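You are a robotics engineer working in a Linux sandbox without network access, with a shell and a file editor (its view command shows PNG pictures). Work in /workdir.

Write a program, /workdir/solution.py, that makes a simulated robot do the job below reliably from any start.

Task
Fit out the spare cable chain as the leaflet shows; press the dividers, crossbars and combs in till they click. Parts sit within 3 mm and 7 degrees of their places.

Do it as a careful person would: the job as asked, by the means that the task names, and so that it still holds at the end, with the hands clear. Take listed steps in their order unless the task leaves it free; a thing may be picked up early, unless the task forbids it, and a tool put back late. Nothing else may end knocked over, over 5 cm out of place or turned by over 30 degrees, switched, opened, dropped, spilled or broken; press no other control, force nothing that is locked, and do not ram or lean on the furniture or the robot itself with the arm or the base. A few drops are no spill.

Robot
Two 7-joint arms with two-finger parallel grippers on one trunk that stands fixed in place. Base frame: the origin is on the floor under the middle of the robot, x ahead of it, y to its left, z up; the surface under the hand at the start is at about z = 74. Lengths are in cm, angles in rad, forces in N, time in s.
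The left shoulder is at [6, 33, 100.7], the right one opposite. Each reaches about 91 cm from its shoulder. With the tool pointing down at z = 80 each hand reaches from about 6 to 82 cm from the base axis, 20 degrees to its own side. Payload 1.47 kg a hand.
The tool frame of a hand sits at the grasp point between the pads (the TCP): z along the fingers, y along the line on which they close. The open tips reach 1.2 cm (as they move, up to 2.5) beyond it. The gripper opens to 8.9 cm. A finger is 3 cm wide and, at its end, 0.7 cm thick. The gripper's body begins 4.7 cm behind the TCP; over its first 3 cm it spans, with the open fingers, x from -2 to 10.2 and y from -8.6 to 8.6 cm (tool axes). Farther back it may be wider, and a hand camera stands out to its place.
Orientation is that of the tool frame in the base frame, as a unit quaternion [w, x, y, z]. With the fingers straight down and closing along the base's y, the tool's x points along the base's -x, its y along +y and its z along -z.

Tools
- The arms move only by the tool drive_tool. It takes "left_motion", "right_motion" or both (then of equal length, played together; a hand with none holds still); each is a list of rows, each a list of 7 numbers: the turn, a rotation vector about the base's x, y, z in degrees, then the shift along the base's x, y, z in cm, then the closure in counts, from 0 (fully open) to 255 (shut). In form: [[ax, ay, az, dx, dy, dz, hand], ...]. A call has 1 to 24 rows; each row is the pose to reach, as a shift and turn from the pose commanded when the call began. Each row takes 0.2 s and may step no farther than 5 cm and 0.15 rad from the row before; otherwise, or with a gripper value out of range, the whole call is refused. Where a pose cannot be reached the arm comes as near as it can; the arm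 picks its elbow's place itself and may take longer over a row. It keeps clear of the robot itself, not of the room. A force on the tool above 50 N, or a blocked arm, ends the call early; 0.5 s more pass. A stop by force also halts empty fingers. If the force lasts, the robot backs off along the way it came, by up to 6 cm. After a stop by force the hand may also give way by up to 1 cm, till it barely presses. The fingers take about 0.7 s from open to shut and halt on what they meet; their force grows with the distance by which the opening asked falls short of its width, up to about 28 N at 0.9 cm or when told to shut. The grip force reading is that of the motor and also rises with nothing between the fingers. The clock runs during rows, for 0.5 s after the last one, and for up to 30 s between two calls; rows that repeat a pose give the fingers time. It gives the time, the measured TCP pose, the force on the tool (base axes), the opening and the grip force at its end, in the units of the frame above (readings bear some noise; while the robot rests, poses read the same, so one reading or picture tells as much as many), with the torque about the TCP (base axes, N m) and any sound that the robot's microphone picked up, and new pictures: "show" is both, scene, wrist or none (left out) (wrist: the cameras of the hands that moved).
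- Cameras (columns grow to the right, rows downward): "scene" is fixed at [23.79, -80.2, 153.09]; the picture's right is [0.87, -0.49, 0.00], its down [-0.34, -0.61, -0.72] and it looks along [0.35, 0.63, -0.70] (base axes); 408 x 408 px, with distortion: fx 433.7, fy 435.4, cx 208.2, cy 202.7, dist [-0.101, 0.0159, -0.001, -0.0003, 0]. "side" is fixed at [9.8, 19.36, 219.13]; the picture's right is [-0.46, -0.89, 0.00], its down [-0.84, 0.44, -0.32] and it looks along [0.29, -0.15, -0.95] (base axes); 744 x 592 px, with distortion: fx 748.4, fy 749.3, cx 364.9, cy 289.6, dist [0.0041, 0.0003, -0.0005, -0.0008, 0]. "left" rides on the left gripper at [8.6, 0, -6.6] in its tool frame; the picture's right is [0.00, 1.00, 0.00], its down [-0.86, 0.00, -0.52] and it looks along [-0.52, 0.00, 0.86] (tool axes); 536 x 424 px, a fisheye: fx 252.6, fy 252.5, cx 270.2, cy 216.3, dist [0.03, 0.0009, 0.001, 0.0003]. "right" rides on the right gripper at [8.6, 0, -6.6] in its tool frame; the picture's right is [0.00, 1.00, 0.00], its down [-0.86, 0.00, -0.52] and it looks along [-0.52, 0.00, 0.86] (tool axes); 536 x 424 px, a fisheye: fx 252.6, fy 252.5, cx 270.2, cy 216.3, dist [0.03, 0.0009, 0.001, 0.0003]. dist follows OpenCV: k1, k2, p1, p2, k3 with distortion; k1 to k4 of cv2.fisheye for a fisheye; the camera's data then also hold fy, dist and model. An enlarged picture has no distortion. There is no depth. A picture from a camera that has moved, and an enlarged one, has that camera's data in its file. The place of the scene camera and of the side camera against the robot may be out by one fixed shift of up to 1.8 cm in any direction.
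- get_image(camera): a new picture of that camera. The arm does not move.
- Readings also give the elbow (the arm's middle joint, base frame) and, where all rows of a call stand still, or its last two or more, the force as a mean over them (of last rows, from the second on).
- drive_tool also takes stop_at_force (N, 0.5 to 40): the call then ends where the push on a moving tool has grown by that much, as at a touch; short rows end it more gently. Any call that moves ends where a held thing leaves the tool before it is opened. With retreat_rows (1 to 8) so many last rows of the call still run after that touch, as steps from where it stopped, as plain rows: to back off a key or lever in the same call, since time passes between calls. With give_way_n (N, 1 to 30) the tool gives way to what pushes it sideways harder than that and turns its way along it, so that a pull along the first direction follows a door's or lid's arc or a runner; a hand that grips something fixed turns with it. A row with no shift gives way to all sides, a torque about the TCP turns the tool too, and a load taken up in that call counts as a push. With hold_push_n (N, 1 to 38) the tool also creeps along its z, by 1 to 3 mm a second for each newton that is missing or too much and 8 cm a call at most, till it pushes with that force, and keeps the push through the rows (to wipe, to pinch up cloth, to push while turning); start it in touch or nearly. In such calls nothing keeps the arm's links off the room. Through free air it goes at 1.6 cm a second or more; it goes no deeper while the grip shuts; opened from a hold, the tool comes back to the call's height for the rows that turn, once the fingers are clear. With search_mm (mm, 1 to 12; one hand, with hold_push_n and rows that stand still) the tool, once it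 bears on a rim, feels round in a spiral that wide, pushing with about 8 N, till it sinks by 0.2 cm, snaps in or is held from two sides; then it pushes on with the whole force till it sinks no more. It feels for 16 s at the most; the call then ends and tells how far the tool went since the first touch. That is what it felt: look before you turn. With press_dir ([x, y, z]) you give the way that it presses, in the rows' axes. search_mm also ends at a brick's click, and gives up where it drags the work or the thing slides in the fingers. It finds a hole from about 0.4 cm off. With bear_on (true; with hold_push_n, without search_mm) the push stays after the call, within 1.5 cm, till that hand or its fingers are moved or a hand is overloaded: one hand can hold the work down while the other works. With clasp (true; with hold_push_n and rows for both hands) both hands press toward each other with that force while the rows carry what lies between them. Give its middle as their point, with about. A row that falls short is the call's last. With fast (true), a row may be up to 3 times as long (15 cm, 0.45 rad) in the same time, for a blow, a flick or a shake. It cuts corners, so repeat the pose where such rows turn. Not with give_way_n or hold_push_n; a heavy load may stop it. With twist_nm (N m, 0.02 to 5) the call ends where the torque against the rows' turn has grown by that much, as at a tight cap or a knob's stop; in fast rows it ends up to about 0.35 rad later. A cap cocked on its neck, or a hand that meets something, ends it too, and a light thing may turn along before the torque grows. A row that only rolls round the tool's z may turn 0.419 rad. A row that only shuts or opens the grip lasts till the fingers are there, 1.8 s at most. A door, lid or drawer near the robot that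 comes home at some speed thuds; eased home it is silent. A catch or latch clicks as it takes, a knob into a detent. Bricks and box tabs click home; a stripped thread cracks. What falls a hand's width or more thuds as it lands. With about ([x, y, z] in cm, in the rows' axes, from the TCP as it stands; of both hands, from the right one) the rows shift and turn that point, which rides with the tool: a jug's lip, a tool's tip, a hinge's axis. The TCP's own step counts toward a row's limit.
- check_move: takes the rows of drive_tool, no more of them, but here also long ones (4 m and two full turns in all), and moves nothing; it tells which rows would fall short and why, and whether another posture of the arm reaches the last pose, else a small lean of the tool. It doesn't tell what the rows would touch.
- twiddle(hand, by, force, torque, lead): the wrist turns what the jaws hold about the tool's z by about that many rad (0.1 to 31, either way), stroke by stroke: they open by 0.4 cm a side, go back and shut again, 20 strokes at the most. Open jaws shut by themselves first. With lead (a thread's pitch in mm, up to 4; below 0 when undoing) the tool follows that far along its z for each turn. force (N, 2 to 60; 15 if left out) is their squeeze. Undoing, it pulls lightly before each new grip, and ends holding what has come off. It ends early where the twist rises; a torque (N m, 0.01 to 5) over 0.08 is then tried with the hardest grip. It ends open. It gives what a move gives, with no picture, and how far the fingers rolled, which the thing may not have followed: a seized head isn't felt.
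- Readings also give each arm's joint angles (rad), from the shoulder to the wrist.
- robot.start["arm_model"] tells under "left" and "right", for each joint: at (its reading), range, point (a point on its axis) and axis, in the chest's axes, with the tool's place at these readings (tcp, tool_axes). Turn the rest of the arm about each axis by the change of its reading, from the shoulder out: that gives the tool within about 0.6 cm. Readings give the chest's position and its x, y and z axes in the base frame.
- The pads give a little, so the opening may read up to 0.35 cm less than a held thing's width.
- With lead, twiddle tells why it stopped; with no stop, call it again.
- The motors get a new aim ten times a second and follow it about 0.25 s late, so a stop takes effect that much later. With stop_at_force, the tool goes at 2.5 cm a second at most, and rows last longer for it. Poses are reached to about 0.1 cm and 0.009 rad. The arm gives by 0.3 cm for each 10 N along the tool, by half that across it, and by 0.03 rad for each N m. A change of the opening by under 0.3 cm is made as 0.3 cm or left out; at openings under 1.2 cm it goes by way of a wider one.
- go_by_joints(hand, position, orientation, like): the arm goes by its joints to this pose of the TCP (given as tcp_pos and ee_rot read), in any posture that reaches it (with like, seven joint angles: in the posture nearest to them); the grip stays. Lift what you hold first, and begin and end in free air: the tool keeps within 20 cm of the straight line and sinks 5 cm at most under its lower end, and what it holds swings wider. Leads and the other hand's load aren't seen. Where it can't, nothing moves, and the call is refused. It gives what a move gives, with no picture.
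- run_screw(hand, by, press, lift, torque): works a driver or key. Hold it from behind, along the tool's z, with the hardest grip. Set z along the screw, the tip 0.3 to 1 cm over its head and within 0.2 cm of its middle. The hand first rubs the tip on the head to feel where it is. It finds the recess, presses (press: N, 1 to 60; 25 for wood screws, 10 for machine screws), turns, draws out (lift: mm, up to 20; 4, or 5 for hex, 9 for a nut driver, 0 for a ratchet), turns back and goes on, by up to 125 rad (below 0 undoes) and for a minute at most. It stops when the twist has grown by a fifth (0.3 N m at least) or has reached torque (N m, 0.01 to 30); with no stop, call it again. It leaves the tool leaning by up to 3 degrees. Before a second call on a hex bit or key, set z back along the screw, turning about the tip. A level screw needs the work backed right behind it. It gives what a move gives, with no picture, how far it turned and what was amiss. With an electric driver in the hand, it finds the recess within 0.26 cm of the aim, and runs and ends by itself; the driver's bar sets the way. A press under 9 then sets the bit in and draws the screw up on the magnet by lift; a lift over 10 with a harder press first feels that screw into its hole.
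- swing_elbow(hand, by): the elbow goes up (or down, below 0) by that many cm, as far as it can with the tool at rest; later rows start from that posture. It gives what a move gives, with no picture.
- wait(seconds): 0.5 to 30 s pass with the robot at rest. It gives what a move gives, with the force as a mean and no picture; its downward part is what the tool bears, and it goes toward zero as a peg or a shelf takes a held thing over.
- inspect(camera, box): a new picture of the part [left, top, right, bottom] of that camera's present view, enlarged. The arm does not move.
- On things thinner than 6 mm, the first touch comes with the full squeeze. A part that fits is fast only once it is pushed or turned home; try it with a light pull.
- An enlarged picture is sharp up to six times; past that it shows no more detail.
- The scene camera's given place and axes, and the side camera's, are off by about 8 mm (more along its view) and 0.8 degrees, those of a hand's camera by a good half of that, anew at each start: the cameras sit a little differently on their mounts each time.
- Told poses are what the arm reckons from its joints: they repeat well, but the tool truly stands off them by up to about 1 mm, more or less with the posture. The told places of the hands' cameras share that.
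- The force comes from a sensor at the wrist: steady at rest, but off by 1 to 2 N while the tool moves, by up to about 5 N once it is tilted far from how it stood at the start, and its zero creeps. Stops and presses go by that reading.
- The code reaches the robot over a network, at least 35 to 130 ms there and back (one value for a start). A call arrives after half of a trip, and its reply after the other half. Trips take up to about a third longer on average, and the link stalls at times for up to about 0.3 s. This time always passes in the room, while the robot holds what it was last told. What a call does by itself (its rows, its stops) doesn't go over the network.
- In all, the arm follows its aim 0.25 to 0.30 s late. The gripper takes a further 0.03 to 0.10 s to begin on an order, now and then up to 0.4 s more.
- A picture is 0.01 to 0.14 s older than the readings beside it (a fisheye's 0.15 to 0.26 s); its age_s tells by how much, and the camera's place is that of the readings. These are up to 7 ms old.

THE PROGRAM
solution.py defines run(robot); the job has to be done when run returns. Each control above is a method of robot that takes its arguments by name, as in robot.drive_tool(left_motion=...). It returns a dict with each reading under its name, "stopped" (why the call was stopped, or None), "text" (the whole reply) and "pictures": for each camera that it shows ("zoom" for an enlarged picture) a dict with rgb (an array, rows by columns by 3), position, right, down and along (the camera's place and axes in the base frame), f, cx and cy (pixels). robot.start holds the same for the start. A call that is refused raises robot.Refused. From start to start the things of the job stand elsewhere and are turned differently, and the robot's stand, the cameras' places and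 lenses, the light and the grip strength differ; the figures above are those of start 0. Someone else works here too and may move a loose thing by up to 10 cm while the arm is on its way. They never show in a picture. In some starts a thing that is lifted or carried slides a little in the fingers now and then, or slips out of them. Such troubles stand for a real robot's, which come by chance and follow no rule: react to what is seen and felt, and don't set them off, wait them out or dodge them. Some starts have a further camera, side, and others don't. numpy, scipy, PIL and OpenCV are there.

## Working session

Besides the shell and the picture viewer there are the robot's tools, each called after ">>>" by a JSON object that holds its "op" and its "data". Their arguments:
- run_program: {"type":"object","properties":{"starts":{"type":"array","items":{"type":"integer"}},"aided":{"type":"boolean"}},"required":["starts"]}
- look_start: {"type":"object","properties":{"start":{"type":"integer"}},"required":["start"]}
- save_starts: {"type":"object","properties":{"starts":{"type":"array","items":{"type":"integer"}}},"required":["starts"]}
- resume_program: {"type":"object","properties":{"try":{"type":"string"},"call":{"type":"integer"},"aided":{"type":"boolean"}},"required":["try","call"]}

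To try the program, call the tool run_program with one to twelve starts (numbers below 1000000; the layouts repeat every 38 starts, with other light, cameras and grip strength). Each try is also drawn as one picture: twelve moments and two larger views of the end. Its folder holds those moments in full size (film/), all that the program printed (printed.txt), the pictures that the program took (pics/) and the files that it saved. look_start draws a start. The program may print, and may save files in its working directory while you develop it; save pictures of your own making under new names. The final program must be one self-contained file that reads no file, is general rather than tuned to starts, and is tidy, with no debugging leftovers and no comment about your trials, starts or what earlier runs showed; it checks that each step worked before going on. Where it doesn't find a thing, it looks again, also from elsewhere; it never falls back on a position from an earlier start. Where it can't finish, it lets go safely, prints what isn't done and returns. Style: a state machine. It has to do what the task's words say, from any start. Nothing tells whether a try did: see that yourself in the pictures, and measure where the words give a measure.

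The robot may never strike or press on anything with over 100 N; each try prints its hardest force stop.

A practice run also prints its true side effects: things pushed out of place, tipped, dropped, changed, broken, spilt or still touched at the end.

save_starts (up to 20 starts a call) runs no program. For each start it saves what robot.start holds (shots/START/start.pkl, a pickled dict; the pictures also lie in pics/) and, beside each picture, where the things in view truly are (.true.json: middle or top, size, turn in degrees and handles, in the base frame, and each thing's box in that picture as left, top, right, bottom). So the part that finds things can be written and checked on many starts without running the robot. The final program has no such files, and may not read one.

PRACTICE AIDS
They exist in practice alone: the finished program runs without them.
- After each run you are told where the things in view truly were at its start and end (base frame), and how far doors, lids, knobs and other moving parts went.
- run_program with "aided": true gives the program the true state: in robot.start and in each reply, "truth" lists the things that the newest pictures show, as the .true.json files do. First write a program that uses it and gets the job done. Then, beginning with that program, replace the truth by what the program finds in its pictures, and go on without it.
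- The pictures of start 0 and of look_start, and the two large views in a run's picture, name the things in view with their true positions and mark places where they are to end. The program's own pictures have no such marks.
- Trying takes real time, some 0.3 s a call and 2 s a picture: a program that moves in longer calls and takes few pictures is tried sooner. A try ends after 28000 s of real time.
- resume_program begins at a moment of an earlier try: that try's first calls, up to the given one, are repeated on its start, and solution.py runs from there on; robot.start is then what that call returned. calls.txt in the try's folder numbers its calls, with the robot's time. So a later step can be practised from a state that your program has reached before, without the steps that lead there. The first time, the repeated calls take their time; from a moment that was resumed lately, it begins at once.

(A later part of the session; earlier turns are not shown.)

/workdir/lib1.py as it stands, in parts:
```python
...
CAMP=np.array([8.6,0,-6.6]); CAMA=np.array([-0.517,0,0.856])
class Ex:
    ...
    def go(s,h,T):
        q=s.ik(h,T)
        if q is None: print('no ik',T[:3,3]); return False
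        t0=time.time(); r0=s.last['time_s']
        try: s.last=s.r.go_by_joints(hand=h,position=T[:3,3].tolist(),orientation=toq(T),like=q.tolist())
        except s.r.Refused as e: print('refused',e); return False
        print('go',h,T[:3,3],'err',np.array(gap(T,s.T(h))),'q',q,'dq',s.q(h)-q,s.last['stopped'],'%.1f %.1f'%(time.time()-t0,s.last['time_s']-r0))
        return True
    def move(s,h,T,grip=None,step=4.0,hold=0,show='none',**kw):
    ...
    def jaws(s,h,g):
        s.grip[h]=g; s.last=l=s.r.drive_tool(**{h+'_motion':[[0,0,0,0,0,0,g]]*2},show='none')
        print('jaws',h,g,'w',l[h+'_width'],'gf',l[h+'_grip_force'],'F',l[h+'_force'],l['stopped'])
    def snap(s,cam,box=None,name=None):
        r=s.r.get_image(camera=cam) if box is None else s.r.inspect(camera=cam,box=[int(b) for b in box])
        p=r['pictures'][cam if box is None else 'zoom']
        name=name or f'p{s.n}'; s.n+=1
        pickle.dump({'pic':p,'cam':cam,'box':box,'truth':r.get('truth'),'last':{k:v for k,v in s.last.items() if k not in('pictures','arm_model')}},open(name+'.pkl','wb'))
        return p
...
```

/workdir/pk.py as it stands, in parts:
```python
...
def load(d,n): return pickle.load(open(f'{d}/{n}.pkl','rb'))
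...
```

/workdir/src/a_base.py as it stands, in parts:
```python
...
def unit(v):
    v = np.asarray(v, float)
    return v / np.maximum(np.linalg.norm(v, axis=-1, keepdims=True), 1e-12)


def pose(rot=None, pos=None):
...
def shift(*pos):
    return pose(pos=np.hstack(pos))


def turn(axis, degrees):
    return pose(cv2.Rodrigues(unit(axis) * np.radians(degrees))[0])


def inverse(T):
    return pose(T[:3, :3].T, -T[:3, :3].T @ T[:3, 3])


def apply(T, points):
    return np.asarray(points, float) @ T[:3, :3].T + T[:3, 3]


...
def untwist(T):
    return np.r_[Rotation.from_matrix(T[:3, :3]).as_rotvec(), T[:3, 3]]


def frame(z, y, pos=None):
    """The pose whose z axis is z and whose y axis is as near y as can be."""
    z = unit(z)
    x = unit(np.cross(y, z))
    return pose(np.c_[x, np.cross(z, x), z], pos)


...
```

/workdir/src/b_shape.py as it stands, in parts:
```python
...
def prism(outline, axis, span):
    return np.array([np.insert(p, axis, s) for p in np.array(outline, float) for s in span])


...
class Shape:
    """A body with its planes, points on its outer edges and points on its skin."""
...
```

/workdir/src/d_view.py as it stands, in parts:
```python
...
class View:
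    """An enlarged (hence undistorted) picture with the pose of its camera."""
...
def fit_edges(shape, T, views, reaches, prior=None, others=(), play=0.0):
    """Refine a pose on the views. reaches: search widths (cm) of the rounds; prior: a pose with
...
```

```bash
cd /workdir && cat ba.py chainfit.py mont.py pk.py solution.py t.py; ls runs runs/*/ | head -150
```

```text
exec(open('/workdir/dev.py').read())
def bind(solids,pts):
    C=np.vstack(solids); off=np.cumsum([0]+[len(s) for s in solids])
    I=np.array([(off[k]+i,off[k]+j) for k,s in enumerate(solids) for i,j in itertools.combinations(range(len(s)),2)])
    A=C[I[:,0]];B=C[I[:,1]];D=B-A;L=(D*D).sum(1)+1e-12
    t=((pts[:,None]-A)*D).sum(2)/L
    d=np.linalg.norm(pts[:,None]-A-np.clip(t,0,1)[...,None]*D,axis=2)+1e-5*np.sqrt(L)
    k=d.argmin(1); t=t[np.arange(len(k)),k]
    base=A[k]+t[:,None]*D[k]
    return I[k],t,pts-base
def bundle(make,P,free,V,hands,Tobj,C,reaches,spacing=.3,rounding=0.,others=lambda P,T:[],vs=(.0015,.06),objid=None,verbose=True,D=None,cprior=(.02,.8),keepf=None):
    # V views; pose of view = told @ C[hand] @ D[view]; Tobj list
    P=dict(P); C=dict(C); Tobj=list(Tobj); objid=objid or [0]*len(V); D=D or [np.eye(4) for v in V]; hs=sorted(C)
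    for reach in reaches:
        sol=make(P); sh=Shape(sol,spacing,rounding,skin=5); data=[]
        for v,h,d,o in zip(V,hands,D,objid):
            v.T=v.told@C[h]@d; T=Tobj[o]
            pts,nr,ol=edge_samples(sh,T,v,others(P,T),500)
            if keepf is not None: k=keepf(pts); pts,nr,ol=pts[k],nr[k],ol[k]
            px=v.project(apply(T,pts)); sc=v.f/np.median(np.linalg.norm(apply(T,pts)-v.eye,axis=1)); w=max(2,reach*sc)
            off,s=find_edges(v,px,nr,w)
            data.append((bind(sol,pts),nr,px+nr*off[:,None],s/(s+.25),w))
        nf=len(free); no=len(Tobj)
        def unpack(x):
            Q=dict(P); Q.update({k:P[k]+x[i] for i,k in enumerate(free)}); y=x[nf:].reshape(-1,6)
            return Q,[T@twist(y[i]) for i,T in enumerate(Tobj)],{h:C[h]@twist(y[no+i]) for i,h in enumerate(hs)},[d@twist(y[no+len(hs)+i]) for i,d in enumerate(D)]
        def res(x,raw=False):
            Q,Ts,Cs,Ds=unpack(x); K=np.vstack(make(Q)); r=[];rr=[]
            for v,h,d,o,((I,t,e),nr,tg,s,w) in zip(V,hands,Ds,objid,data):
                v.T=v.told@Cs[h]@d
                m=((tg-v.project(apply(Ts[o],K[I[:,0]]*(1-t[:,None])+K[I[:,1]]*t[:,None]+e)))*nr).sum(1); rr.append(np.median(np.abs(m)))
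                m=m/(.3*w); r.append(s*m/np.sqrt(1+m*m)*.5)
                r.append(untwist(d)/np.repeat(vs,3))
            r+= [untwist(Cs[h])/np.repeat(cprior,3) for h in hs]+[x[:nf]/1.0]
            return rr if raw else np.concatenate(r)
        x=np.zeros(nf+6*(no+len(hs)+len(V)))
        for it in range(3):
            r0=res(x); J=np.array([(res(x+1e-5*e)-r0)/1e-5 for e in np.eye(len(x))]).T
            H=J.T@J+1e-3*np.eye(len(x)); x=x-np.linalg.solve(H,J.T@r0)
        med=res(x,True); P,Tobj,C,D=unpack(x)
    for v,h,d in zip(V,hands,D): v.T=v.told@C[h]@d
    if verbose:
        sd=np.sqrt(np.diag(np.linalg.inv(H)))
        print({k:'%.3f(%.3f)'%(P[k],sd[i]) for i,k in enumerate(free)}); print('med',np.round(med,2))
        for T in Tobj: print('obj',untwist(T))
        for h in hs: print(h,untwist(C[h]))
    return P,Tobj,C,D
exec(open("/workdir/ba.py").read())
def chain_solids(P):
    p=P; S=[]
    w=p['inner']; z0,z1=p['plate'],p['floor']
    S.append(box(p['pw'],p['pl'],(0,z0)))
    for k in range(-3,4):
        y=k*p['pitch'] if abs(k)<3 else np.sign(k)*p['endy']; b=(p['bar'] if abs(k)<3 else p['endbar'])/2
        if abs(k) in(1,3):
            sy=(p['sl'] if abs(k)==1 else p['cw'])/2
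            c=y if abs(k)==1 else np.sign(k)*p['cy']
            xs=[-w,-p['sx']-p['sw']/2,-p['sx']+p['sw']/2,p['sx']-p['sw']/2,p['sx']+p['sw']/2,w] if abs(k)==1 else [-w,-p['cl']/2,p['cl']/2,w]
            S+=[box(2*w,(y-b,c-sy),(z0,z1)),box(2*w,(c+sy,y+b),(z0,z1))]
            S+=[box(xs[i:i+2],(c-sy,c+sy),(z0,z1)) for i in range(0,len(xs),2)]
        else: S.append(box(2*w,(y-b,y+b),(z0,z1)))
    return S
P0=dict(inner=4.8,plate=.4,floor=1.2,pw=14.8,pl=42,pitch=6,endy=18,bar=3,endbar=3,sl=2,sw=.9,sx=1.7,cw=.9,cl=5.8,cy=18)
d='runs/005_start13'
R=[load(d,f'ch{k}') for k in range(26)]
V=[View(r['pic']) for r in R]
import cv2,numpy as np,sys
def mont(files,out,cols,size=None):
    ims=[]
    for f in files:
        im=cv2.imread(f) if isinstance(f,str) else f
        if size: im=cv2.resize(im,size,interpolation=cv2.INTER_AREA)
        ims.append(im)
    h=max(i.shape[0] for i in ims);w=max(i.shape[1] for i in ims)
    rows=(len(ims)+cols-1)//cols
    M=np.zeros((rows*h,cols*w,3),np.uint8)
    for k,i in enumerate(ims):
        M[k//cols*h:k//cols*h+i.shape[0],k%cols*w:k%cols*w+i.shape[1]]=i
    cv2.imwrite(out,M)
if __name__=='__main__':
    mont(sys.argv[3:],sys.argv[1],int(sys.argv[2]))
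import sys,pickle,cv2,glob
from mont import mont
def load(d,n): return pickle.load(open(f'{d}/{n}.pkl','rb'))
if __name__=='__main__':
    d=sys.argv[1]
    mont([load(d,n)['pic']['rgb'][...,::-1] for n in sys.argv[3:]],'v/a.png',int(sys.argv[2]))
exec(open('/workdir/lib1.py').read())
def run(robot):
    x=Ex(robot)
    x.go('left',shift(35,45,100)@turn(Z,180)@DOWN)
    for j,yaw in enumerate((90,180)):
        x.go('right',shift(42,-5,95)@turn(Z,yaw)@DOWN)
        x.look('left',[42,-5,96],-90,85,24,8,f'g{j}w')
        for g in ((0,100,180,255) if j==0 else (180,)):
            x.jaws('right',g); x.move('right',x.T('right'),hold=1)
            x.snap('left',[195,141,345,291],f'g{j}_{g}')
        x.jaws('right',0)
        x.go('left',shift(35,45,100)@turn(Z,180)@DOWN)
    for h,s in (('right',-1),('left',1)):
        x.go(h,shift(22,40*s,84)@turn(Z,s*-60)@turn(Y,20)@DOWN)
        for g in (0,60,120,180,230,255):
            x.jaws(h,g); x.move(h,x.T(h),hold=1)
            x.snap(h,[95,170,445,424],f'f{h}{g}')
            if g in (0,180,255): x.snap(h,[95,230,275,410] if g==0 else [210,230,330,350],f'z{h}{g}')
        x.jaws(h,0)
exec(open('/workdir/ba.py').read())
_,_,C,_=pickle.load(open('chain13.pkl','rb'))
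d='runs/006_start13'
def div(p):
    h=p['h']/2; w=p['w']/2; a=-h+p['ph']; b=a+p['fh']; n=p['nw']/2
    S=[box(p['px'],p['py'],(-h,a)),box(p['fw'],p['ft'],(a,b)),box(2*w,p['t'],(b,p['nz']))]
    for s in(-1,1): S.append(prism([(s*n,p['nz']),(s*w,p['nz']),(s*w,h),(s*(n+p['cx']),h),(s*n,h-p['cz'])],1,(-p['t']/2,p['t']/2)))
    return S
def hold(p):
    return [box(15,(p['a'],p['b']),(0,p['h1'])),box(15,(p['b'],p['c']),(0,p['h2']))]+[box((s*p['r0'],s*p['r1']),(p['y0'],p['y1']),(p['h2'],p['h3'])) for s in(-1,1)]
def kh(p): return [box(p['l'],p['w'],(0,p['h']))]
ims=[]
for nm,mk,P,T0,rd,rs in [('d',div,dict(h=4.4,w=2.6,ph=.6,fh=.3,px=2,py=.9,fw=2.6,ft=1.2,t=.5,nz=.4,nw=1.1,cx=.22,cz=.4),shift(59.97,-48.34,74.45)@turn(Z,62)@turn(X,96),.05,[.1,.1,.06,.05,.05,.03]),
   ('h',hold,dict(a=-10.5,b=2.5,c=10.5,h1=1.6,h2=.8,r0=2.7,r1=3.9,y0=3.6,y1=10,h3=1.9),shift(62.3,-30.8,74)@turn(Z,-95),.03,[.6,.5,.4,.3,.2,.1]),
   ('k',kh,dict(l=27,w=5,h=1.7),shift(71,0,74)@turn(Z,-90),.03,[.6,.4,.3,.2,.1])]:
    R=[load(d,f[len(d)+1:-4]) for f in sorted(glob.glob(f'{d}/{nm}?.pkl'))]
    V=[View(r['pic'],C[r['cam']]) for r in R]
    sh=Shape(mk(P),.15,rd)
    f=fit_edges(sh,T0,V,rs[:3],play=.05,prior=(T0,[.01]*3+[.2]*3)); print(nm,f.score)
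    for v,r in zip(V,R): v.told=v.told@C[r['cam']]
    P,T,_,D=bundle(mk,P,list(P),V,['a']*len(R),[f.T],{'a':np.eye(4)},rs,spacing=.1,rounding=rd,cprior=(.002,.05))
    sh=Shape(mk(P),.05,rd); print(T[0])
    ims+=[overlay(v,[(sh,T[0])])[60:480,30:500] for v in (V[1],V[2],V[-1])]
mont(ims[:6],'v/a.png',3)
runs:
003_start0
004_start0
005_start13
006_start13
007_start13

runs/003_start0/:
calls.txt
film
film.png
p0.pkl
p1.pkl
p2.pkl
p3.pkl
pics
printed.txt
solution.py

runs/004_start0/:
b0.pkl
b1.pkl
b2.pkl
c0.pkl
c1.pkl
c2.pkl
c3.pkl
calls.txt
ch0.pkl
ch1.pkl
ch2.pkl
ch3.pkl
ch4.pkl
ch5.pkl
ch6.pkl
d0.pkl
d1.pkl
d2.pkl
d3.pkl
film
film.png
h0.pkl
pics
printed.txt
s0.pkl
s1.pkl
s2.pkl
solution.py

runs/005_start13/:
calls.txt
ch0.pkl
ch1.pkl
ch10.pkl
ch11.pkl
ch12.pkl
ch13.pkl
ch14.pkl
ch15.pkl
ch16.pkl
ch17.pkl
ch18.pkl
ch19.pkl
ch2.pkl
ch20.pkl
ch21.pkl
ch22.pkl
ch23.pkl
ch24.pkl
ch25.pkl
ch3.pkl
ch4.pkl
ch5.pkl
ch6.pkl
ch7.pkl
ch8.pkl
ch9.pkl
film
film.png
fleft0.pkl
fleft100.pkl
fleft180.pkl
fleft255.pkl
fright0.pkl
fright100.pkl
fright180.pkl
fright255.pkl
pics
printed.txt
solution.py

runs/006_start13/:
L0.pkl
b0.pkl
b1.pkl
b2.pkl
b3.pkl
b4.pkl
b5.pkl
c0.pkl
c2.pkl
c3.pkl
c4.pkl
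c5.pkl
calls.txt
d0.pkl
d1.pkl
d2.pkl
d3.pkl
d4.pkl
d5.pkl
film
film.png
g0_0.pkl
g0_100.pkl
g0_180.pkl
g0_255.pkl
g0w.pkl
g1_180.pkl
g1w.pkl
g2_180.pkl
g2w.pkl
h0.pkl
h1.pkl
h2.pkl
h3.pkl
h4.pkl
k0.pkl
k1.pkl
k2.pkl
m40.pkl
m41.pkl
m42.pkl
m43.pkl
m44.pkl
m45.pkl
m46.pkl
m47.pkl
m48.pkl
m49.pkl
m50.pkl
m51.pkl
m52.pkl
m53.pkl
m54.pkl
m55.pkl
m56.pkl
m57.pkl
m58.pkl
m59.pkl
```

View /workdir/start0/pics/000_side.png

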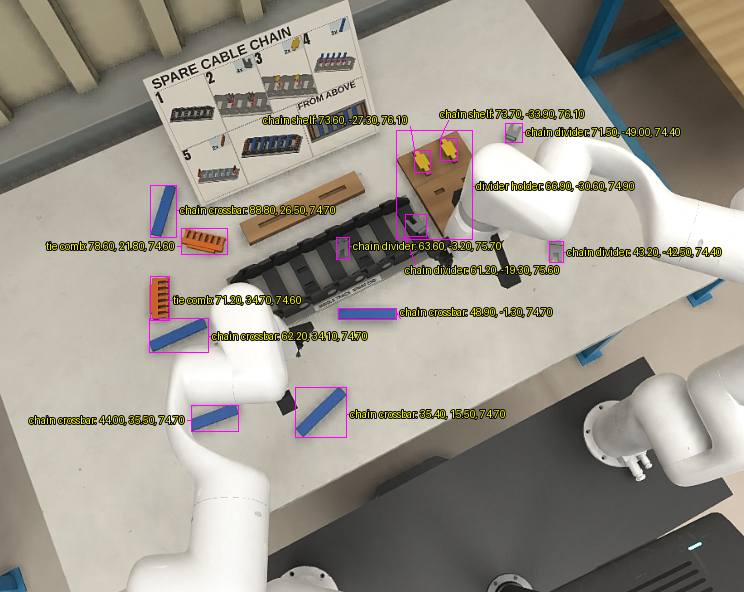

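```bash
cd /workdir && python3 -c "
import pickle,cv2
from mont import mont
p=pickle.load(open('runs/006_start13/L0.pkl','rb'))['pic']['rgb'][...,::-1]
cv2.imwrite('v/L.png',cv2.resize(p,None,fx=2,fy=2,interpolation=cv2.INTER_CUBIC))
"; python3 pk.py runs/006_start13 3 d1 d3 c2 c4 s1 b2; ls runs/006_start13 | tail -30; ls runs/007_start13
```

```text
m40.pkl
m41.pkl
m42.pkl
m43.pkl
m44.pkl
m45.pkl
m46.pkl
m47.pkl
m48.pkl
m49.pkl
m50.pkl
m51.pkl
m52.pkl
m53.pkl
m54.pkl
m55.pkl
m56.pkl
m57.pkl
m58.pkl
m59.pkl
m60.pkl
m61.pkl
pics
printed.txt
s0.pkl
s1.pkl
s2.pkl
s3.pkl
s4.pkl
solution.py
calls.txt
film
film.png
fleft0.pkl
fleft120.pkl
fleft180.pkl
fleft230.pkl
fleft255.pkl
fleft60.pkl
fright0.pkl
fright120.pkl
fright180.pkl
fright230.pkl
fright255.pkl
fright60.pkl
g0_0.pkl
g0_100.pkl
g0_180.pkl
g0_255.pkl
g0w.pkl
g1_180.pkl
g1w.pkl
pics
printed.txt
solution.py
zleft0.pkl
zleft180.pkl
zleft255.pkl
zright0.pkl
zright180.pkl
zright255.pkl
```

View /workdir/v/L.png

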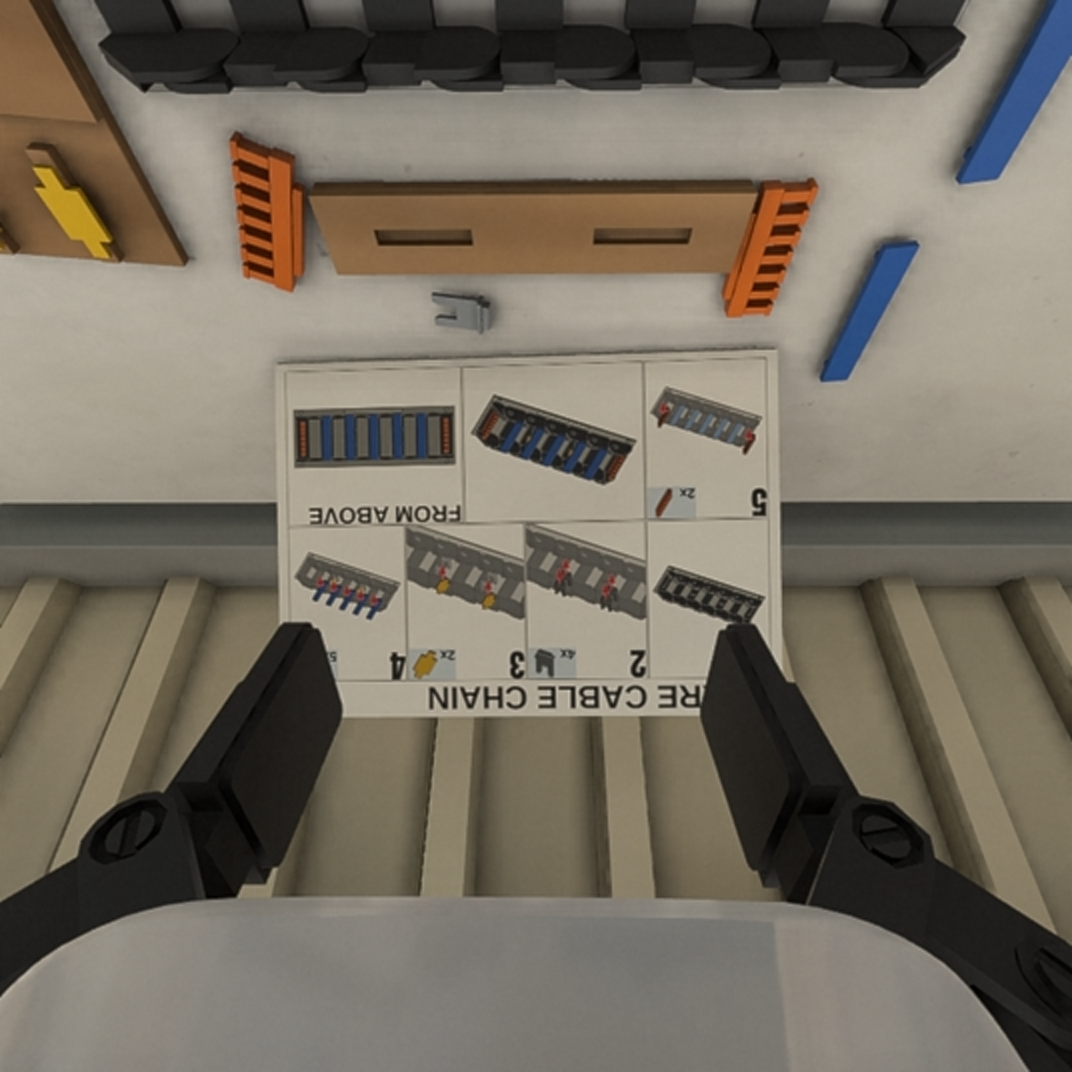

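View /workdir/v/a.png

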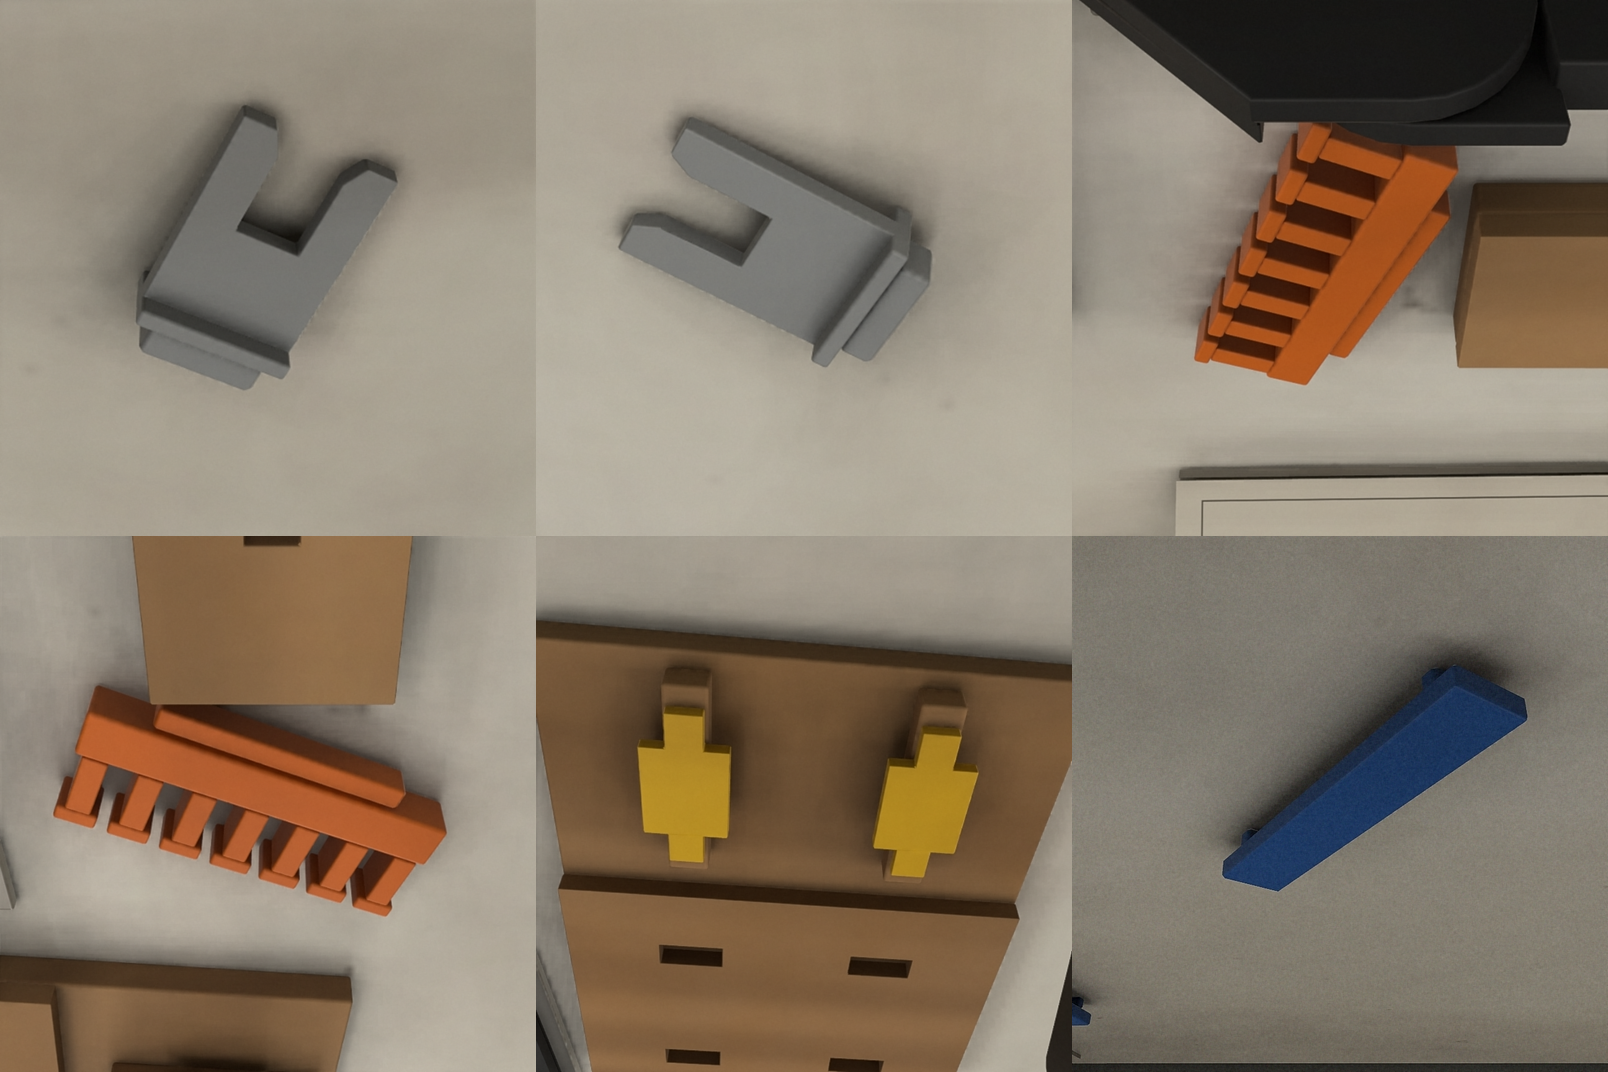

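```bash
cd /workdir && python3 -c "
import json,pickle,numpy as np
exec(open('dev.py').read())
seen={}
for f in glob.glob('shots/13/pics/*.true.json'):
    j=json.load(open(f))
    for t in (j if isinstance(j,list) else j.get('things',j)):
        seen[(t['name'],tuple(t.get('centre',t.get('top'))))]=t
for k in sorted(seen): print({a:b for a,b in seen[k].items() if a!='box'})
P,T,C,D=pickle.load(open('chain13.pkl','rb')); print(P); print(T[0]); print({h:untwist(C[h]) for h in C})
"; cat runs/007_start13/calls.txt | head -20
```

```text
{'name': 'chain crossbar', 'centre': [34.1, 25.8, 74.7], 'size': [2.2, 11.6, 1.4], 'yaw': 72.0, 'tilt': 0, 'foot_top_z': [74.0, 75.4]}
{'name': 'chain crossbar', 'centre': [45.8, 31.1, 74.7], 'size': [2.2, 11.6, 1.4], 'yaw': 179.0, 'tilt': 0, 'foot_top_z': [74.0, 75.4]}
{'name': 'chain crossbar', 'centre': [58.1, 41.7, 74.7], 'size': [2.2, 11.6, 1.4], 'yaw': 57.0, 'tilt': 0, 'foot_top_z': [74.0, 75.4]}
{'name': 'chain crossbar', 'centre': [62.4, 25.7, 74.7], 'size': [2.2, 11.6, 1.4], 'yaw': -83.0, 'tilt': 0, 'foot_top_z': [74.0, 75.4]}
{'name': 'chain crossbar', 'centre': [77.7, 25.0, 74.7], 'size': [2.2, 11.6, 1.4], 'yaw': 96.0, 'tilt': 0, 'foot_top_z': [74.0, 75.4]}
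{'name': 'chain divider', 'centre': [30.6, -17.1, 74.4], 'size': [2.6, 1.2, 4.4], 'yaw': -103.0, 'tilt': 97, 'foot_top_z': [73.6, 75.3]}
{'name': 'chain divider', 'centre': [44.0, 4.2, 74.4], 'size': [2.6, 1.2, 4.4], 'yaw': -150.0, 'tilt': 97, 'foot_top_z': [73.6, 75.3]}
{'name': 'chain divider', 'centre': [59.9, -48.2, 74.4], 'size': [2.6, 1.2, 4.4], 'yaw': 62.0, 'tilt': 97, 'foot_top_z': [73.6, 75.3]}
{'name': 'chain divider', 'centre': [77.3, -5.5, 74.4], 'size': [2.6, 1.2, 4.4], 'yaw': -3.0, 'tilt': 97, 'foot_top_z': [73.6, 75.3]}
{'name': 'chain shelf', 'centre': [68.7, -34.6, 76.1], 'size': [2.4, 5.2, 0.4], 'yaw': -95.0, 'tilt': 0, 'foot_top_z': [75.9, 76.3]}
{'name': 'chain shelf', 'centre': [69.3, -28.0, 76.1], 'size': [2.4, 5.2, 0.4], 'yaw': -95.0, 'tilt': 0, 'foot_top_z': [75.9, 76.3]}
{'name': 'comb holder', 'centre': [71.0, 0.0, 74.8], 'size': [27.0, 5.0, 1.7], 'yaw': -90.0, 'tilt': 0, 'foot_top_z': [74.0, 75.7]}
{'name': 'divider holder', 'centre': [62.2, -30.7, 74.9], 'size': [15.0, 21.0, 1.9], 'yaw': -95.0, 'tilt': 0, 'foot_top_z': [74.0, 75.9]}
{'name': 'tie comb', 'centre': [70.6, -16.9, 74.6], 'size': [1.2, 8.8, 3.8], 'yaw': 67.0, 'tilt': 90, 'foot_top_z': [74.0, 75.2]}
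{'name': 'tie comb', 'centre': [72.9, 15.6, 74.6], 'size': [1.2, 8.8, 3.8], 'yaw': -87.0, 'tilt': 90, 'foot_top_z': [74.0, 75.2]}
{'inner': np.float64(4.9762921760529215), 'plate': np.float64(0.01301493045990225), 'floor': np.float64(0.816044107753096), 'pw': np.float64(14.773672193204979), 'pl': np.float64(42.0319591903101), 'pitch': np.float64(6.2214728644141335), 'endy': np.float64(18.763616225934317), 'bar': np.float64(3.200071435518916), 'endbar': np.float64(3.187857811189861), 'sl': np.float64(2.0909172713477338), 'sw': np.float64(1.0153656107081561), 'sx': np.float64(1.8039127645589945), 'cw': np.float64(0.976498058243854), 'cl': np.float64(6.1255875254507455), 'cy': np.float64(18.765156902736837)}
[[ 1.    -0.004  0.    56.634]
 [ 0.004  1.     0.001 -0.088]
 [-0.    -0.001  1.    74.289]
 [ 0.     0.     0.     1.   ]]
{'left': array([ 0.004,  0.004, -0.006, -0.132,  0.373,  0.556]), 'right': array([-0.004, -0.003, -0.007,  0.449,  0.226, -0.738])}
1 3.4 s go_by_joints
2 9.4 s go_by_joints
3 11.9 s go_by_joints
4 12.9 s drive_tool
5 13.0 s inspect
6 14.0 s drive_tool
7 15.0 s drive_tool
8 15.1 s inspect
9 16.5 s drive_tool
10 17.5 s drive_tool
11 17.6 s inspect
12 19.0 s drive_tool
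13 20.0 s drive_tool
14 20.1 s inspect
15 21.5 s drive_tool
16 22.5 s drive_tool
17 22.6 s inspect
18 24.2 s drive_tool
19 26.7 s go_by_joints
20 29.2 s go_by_joints
```

```bash
cd /workdir && cat > src/c_models.py <<'EOF'


# ---------------------------------------------------------------------------
# The things of the job
# ---------------------------------------------------------------------------
def divider_solids():
    prongs = [prism([(s * 0.54, 0.4), (s * 1.3, 0.4), (s * 1.3, 2.2), (s * 0.76, 2.2), (s * 0.54, 1.8)],
                    1, (-0.2, 0.2)) for s in (-1, 1)]
    return [box(2.0, 0.88, (-2.2, -1.6)), box(2.6, 1.2, (-1.6, -1.3)), box(2.6, 0.4, (-1.3, 0.4)), *prongs]


def comb_solids():
    solids = [box(0.88, 6.0, (-1.9, -1.3)), box(1.2, 8.8, (-1.3, -0.1))]
    for y in 1.3 * np.arange(-3, 4):
        solids += [box(1.2, (y - 0.3, y + 0.3), (-0.1, 1.5)), box(1.2, (y - 0.5, y + 0.5), (1.5, 1.9))]
    return solids


def crossbar_solids():
    return [box(2.2, 11.6, (0.05, 0.7))] + [box(1.8, (s * 4.4, s * 4.9), (-0.7, 0.05)) for s in (-1, 1)]


def shelf_solids():
    return [box(2.4, 3.0, 0.4)] + [box(1.0, (s * 1.5, s * 2.6), 0.4) for s in (-1, 1)]
EOF
cat > lib2.py <<'EOF'
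exec(open('/workdir/lib1.py').read())
import sys; sys.path.insert(0,'/workdir')
PIXEL_ORIGIN=0.0
for _f in ['b_shape','c_models','d_view']: exec(open(f'/workdir/src/{_f}.py').read())
_,TC,C13,_=pickle.load(open('/workdir/chain13.pkl','rb'))
CH=TC[0]@shift(0,0,-0.29)
DIV=Shape(divider_solids(),.1,.05); COMB=Shape(comb_solids(),.15,.05); BAR=Shape(crossbar_solids(),.2,.06); SH=Shape(shelf_solids(),.12,.04)
def cnt(w): return int(np.clip(round((8.89-w)/0.035),0,255))
class E2(Ex):
    def fine(s,h,T,tol=.025,n=5):
        for i in range(n):
            d,a=gap(T,s.T(h))
            if d<tol and a<.25: break
            s.move(h,T,hold=0)
    def txt(s): print('   TXT',[l for l in s.last['text'].split('\n') if not any(l.startswith(k) for k in('left_','right_','chest','time_s','truth'))])
    def zoom(s,h,P,half,name=None):
        cam=s.T(h)@pose(np.c_[[0,1,0],[-.856,0,-.517],[-.517,0,.856]],CAMP)@C13[h]
        p=apply(inverse(cam),P); r=np.hypot(p[0],p[1]); th=np.arctan2(r,p[2]); th*=1+.03*th*th
        u=np.array([270,216])+252.6*th*p[:2]/r; R=max(45,252*np.arctan(half/np.linalg.norm(p)))
        return View(s.snap(h,[u[0]-R,u[1]-R,u[0]+R,u[1]+R],name),C13[h])
EOF
cat > solution.py <<'EOF'
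exec(open('/workdir/lib2.py').read())
def run(robot):
    x=E2(robot); h='left'
    # crossbar
    P=shift(45.8,31.1,74.7)@turn(Z,179)
    G=shift(0,0,-0.1+2.5)@turn(Z,90)@DOWN   # closing along part x
    if (P@G)[1,0]<0: G=G@turn(Z,180)
    x.go(h,shift(0,0,8)@P@G); x.jaws(h,cnt(3.6))
    x.move(h,P@G); x.fine(h,P@G); x.jaws(h,255); x.txt()
    x.move(h,shift(0,0,10)@P@G)
    v=x.zoom(h,apply(x.T(h)@inverse(G),[0,0,0]),7,'barheld')
    f=fit_edges(BAR,x.T(h)@inverse(G),[v],[.3,.2,.1,.05,.03]); G2=inverse(f.T)@x.T(h); print('inhand',untwist(G2@inverse(G))*10,f.score)
    S=CH@shift(0,12.4,5.1)@turn(Z,90)
    if (S@G)[0,0]<0: S=S@turn(Z,180)
    x.go(h,shift(0,0,6)@S@G2); x.move(h,shift(0,0,1.8)@S@G2); x.fine(h,shift(0,0,1.8)@S@G2)
    x.zoom(h,S[:3,3],8,'barover')
    for F in (3,6,10,15,25):
        x.move(h,shift(0,0,-.6)@S@G2,step=.15,stop_at_force=F); x.txt()
        print('  part at',apply(inverse(S)@x.T(h)@inverse(G2),[0,0,0]))
        if 'click' in x.last['text']: break
    x.jaws(h,cnt(3.4)); x.txt()
    x.move(h,shift(0,0,5)@x.T(h)); x.zoom(h,S[:3,3],8,'barin')
    x.jaws(h,255)
    x.move(h,shift(0,0,1.5)@S@G2)
    for F in (5,15,30):
        x.move(h,shift(0,0,-.4)@S@G2,step=.1,stop_at_force=F); x.txt()
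    x.move(h,shift(0,0,10)@x.T(h))
    # divider
    P=shift(44,4.2,74.43)@turn(Z,-150)@turn(X,97)
    ax=unit(P[:3,2]*[1,1,0])
    A=frame(-Z,P[:3,0],P[:3,3]-ax*1.9); A[2,3]=74.15+2.5
    if A[:3,0]@ax>0: A=A@turn(Z,180)
    GA=inverse(P)@A
    x.go(h,shift(0,0,8)@A); x.jaws(h,cnt(4.0))
    v=x.zoom(h,P[:3,3],3.5,'div0'); f=fit_edges(DIV,P,[v],[.3,.2,.1,.05,.03]); print('lying',untwist(inverse(P)@f.T)*10,f.score)
    x.move(h,A); x.fine(h,A); x.jaws(h,255); x.txt()
    x.move(h,shift(0,0,10)@A)
    v=x.zoom(h,apply(x.T(h)@inverse(GA),[0,0,0]),3.5,'divheld')
    f=fit_edges(DIV,x.T(h)@inverse(GA),[v],[.3,.2,.1,.05,.03]); GA2=inverse(f.T)@x.T(h); print('inhand',untwist(GA2@inverse(GA))*10,f.score)
    HA=frame([0,-1,-1],X,[40,0,88])
    if HA[2,0]<0: HA=HA@turn(Z,180)
    x.go(h,HA)
    Pp=x.T(h)@inverse(GA2)
    GB=shift(0,0,0.3+2.5)@turn(Z,90)@DOWN
    if (Pp@GB)[2,0]<0: GB=GB@turn(Z,180)
    r='right'
    x.go(r,Pp@GB@shift(0,0,-7)); x.jaws(r,cnt(4.0)); x.move(r,Pp@GB@shift(0,0,-3))
    v=x.zoom(r,Pp[:3,3],3.5,'divseen'); f=fit_edges(DIV,Pp,[v],[.4,.3,.2,.1,.05,.03]); print('seen',untwist(inverse(Pp)@f.T)*10,f.score)
    Pp=f.T
    x.move(r,Pp@GB); x.fine(r,Pp@GB); x.jaws(r,255); x.txt(); print(x.last['left_force'])
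    x.snap('scene',None,'sc')
    x.jaws(h,cnt(4.2)); x.txt(); x.move(h,x.T(h)@shift(0,0,-6))
    v=x.zoom(r,Pp[:3,3],3.5,'divB'); f=fit_edges(DIV,x.T(r)@inverse(GB),[v],[.4,.3,.2,.1,.05,.03]); GB2=inverse(f.T)@x.T(r); print('inhand',untwist(GB2@inverse(GB))*10,f.score)
    x.go(h,shift(35,40,100)@turn(Z,180)@DOWN)
    S=CH@shift(-1.8,-6.2,1.15+1.6)@turn(Z,90)
    if (S@GB)[0,0]<0: S=S@turn(Z,180)
    x.go(r,shift(0,0,9)@S@GB2); x.move(r,shift(0,0,1.2)@S@GB2); x.fine(r,shift(0,0,1.2)@S@GB2)
    x.zoom(r,apply(S,[0,0,-1]),4,'divover')
    for F in (3,6,10,15,25):
        x.move(r,shift(0,0,-.6)@S@GB2,step=.12,stop_at_force=F); x.txt()
        print('  part at',apply(inverse(S)@x.T(r)@inverse(GB2),[0,0,0]))
        x.zoom(r,apply(S,[0,0,-1]),4,f'divp{F}')
        if 'click' in x.last['text']: break
    x.jaws(r,cnt(3.6)); x.txt()
    x.move(r,shift(0,0,4)@x.T(r)); x.zoom(r,S[:3,3],4,'divin')
EOF
```

```text
(no output)
```

>>> {"op": "run_program", "data": {"starts": [13], "aided": true}}

```text
start 13: the program crashed; ended at 63 s after 46 calls; force stops 0; side effects: chain divider0 is still touched; picture: runs/008_start13/film.png
truly, at the start (base frame, cm): chain shelf middle [69.3, -28.0, 76.1], turned -95.0 degrees; chain shelf middle [68.7, -34.6, 76.1], turned -95.0 degrees; chain divider middle [44.0, 4.2, 74.4], turned -150.0 degrees; chain divider middle [30.6, -17.1, 74.4], turned -103.0 degrees; chain divider middle [77.3, -5.5, 74.4], turned -3.0 degrees; chain divider middle [59.9, -48.2, 74.4], turned 62.0 degrees; chain crossbar middle [34.1, 25.8, 74.7], turned 72.0 degrees; chain crossbar middle [45.8, 31.1, 74.7], turned 179.0 degrees; chain crossbar middle [58.1, 41.7, 74.7], turned 57.0 degrees; chain crossbar middle [77.7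, 25.0, 74.7], turned 96.0 degrees; chain crossbar middle [62.4, 25.7, 74.7], turned -83.0 degrees; tie comb middle [72.9, 15.6, 74.6], turned -87.0 degrees; tie comb middle [70.6, -16.9, 74.6], turned 67.0 degrees; divider holder middle [62.2, -30.7, 74.9], turned -95.0 degrees; comb holder middle [71.0, 0.0, 74.8], turned -90.0 degrees
truly, at the end (base frame, cm): chain shelf middle [69.3, -28.0, 76.1], turned -95.0 degrees; chain shelf middle [68.7, -34.6, 76.1], turned -95.0 degrees; chain divider middle [39.8, 0.8, 83.8], turned -177.0 degrees; chain divider middle [30.6, -17.1, 74.4], turned -103.0 degrees; chain divider middle [77.3, -5.5, 74.4], turned -3.0 degrees; chain divider middle [59.9, -48.2, 74.4], turned 62.0 degrees; chain crossbar middle [34.1, 25.8, 74.7], turned 72.0 degrees; chain crossbar middle [56.5, 12.4, 79.1], turned 90.0 degrees; chain crossbar middle [58.1, 41.7, 74.7], turned 57.0 degrees; chain crossbar middle [77.7, 25.0, 74.7], turned 96.0 degrees; chain crossbar middle [62.4, 25.7, 74.7], turned -83.0 degrees; tie comb middle [72.9, 15.6, 74.6], turned -87.0 degrees; tie comb middle [70.6, -16.9, 74.6], turned 67.0 degrees; comb holder middle [71.0, 0.0, 74.8], turned -90.0 degrees; divider holder middle [62.2, -30.7, 74.9], turned -95.0 degrees
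  1.92 -0.03  0.79  0.41] F [-9.8, 3.7, 22.3] w 0.0 gf 22.1 None 1.2 3.2
   TXT ["left joints allow a turn about the tool's z of: [4.014, -3.316]", 'heard: snap']
mv left [56.58 12.44 92.19] at [56.57 12.48 91.04] ang 0.49 q [ 0.31  0.29  0.08  1.84 -0.02  0.99  0.41] F [0.3, -0.4, 0.5] w 0.0 gf 22.4 None 0.7 1.3
go left [44.95  2.55 84.65] err [0.05 0.36] q [ 0.51  0.24  0.15  2.11 -0.05  0.79 -0.35] dq [-0.02  0.    0.02 -0.   -0.01  0.01  0.01] None 0.6 1.7
jaws left 140 w 3.99 gf 0.0 F [0.2, -0.1, -0.3] None
lying [-0.06  0.14  0.05 -0.32 -0.94 -0.22] 0.8578230488581158
mv left [44.95  2.55 76.65] at [44.99  2.5  76.62] ang 0.00 q [ 0.51  0.41  0.15  2.14 -0.11  0.59 -0.3 ] F [0.1, -0.3, -0.1] w 3.99 gf 0.0 None 0.3 1.3
mv left [44.95  2.55 76.65] at [44.95  2.62 76.71] ang 0.16 q [ 0.51  0.41  0.15  2.15 -0.11  0.59 -0.3 ] F [0.2, -0.4, 0.0] w 3.99 gf 0.1 None 0.4 0.8
mv left [44.95  2.55 76.65] at [44.94  2.57 76.66] ang 0.16 q [ 0.51  0.41  0.15  2.15 -0.11  0.59 -0.3 ] F [0.0, 0.0, 0.2] w 3.99 gf 0.0 None 0.2 0.8
jaws left 255 w 2.59 gf 27.8 F [-0.2, -0.1, 0.2] None
   TXT ["left joints allow a turn about the tool's z of: [3.316, -4.189]"]
mv left [44.95  2.55 86.65] at [44.83  2.52 86.57] ang 0.00 q [ 0.48  0.21  0.19  2.1  -0.05  0.84 -0.34] F [0.1, -0.3, -0.1] w 2.59 gf 27.8 None 0.5 1.2
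inhand [-0.11 -0.08  0.14  1.15 -1.01  1.58] 0.8979277491033564
go left [40.  0. 88.] err [0.05 0.26] q [ 0.45  0.01  0.14  2.46  1.34  0.65 -2.1 ] dq [-0.11  0.    0.11 -0.    0.   -0.    0.  ] None 1.3 2.9
no ik [40.01  5.66 77.5 ]
jaws right 140 w 3.99 gf 0.1 F [-0.3, -0.2, 0.2] None
mv right [40.05  3.23 80.67] at [41.48 -7.34 93.04] ang 74.57 q [ 0.82  1.28 -0.12  0.49 -0.35  2.67 -3.03] F [-0.9, -14.3, 22.5] w 3.99 gf 0.2 None 1.6 3.0
Traceback (most recent call last):
  File "solution.py", line 48, in run
    v=x.zoom(r,Pp[:3,3],3.5,'divseen'); f=fit_edges(DIV,Pp,[v],[.4,.3,.2,.1,.05,.03]); print('seen',untwist(inverse(Pp)@f.T)*10,f.score)
  File "<string>", line 20, in zoom
  File "<string>", line 43, in snap
Refused: 435 is not a number from 0 to 424
```

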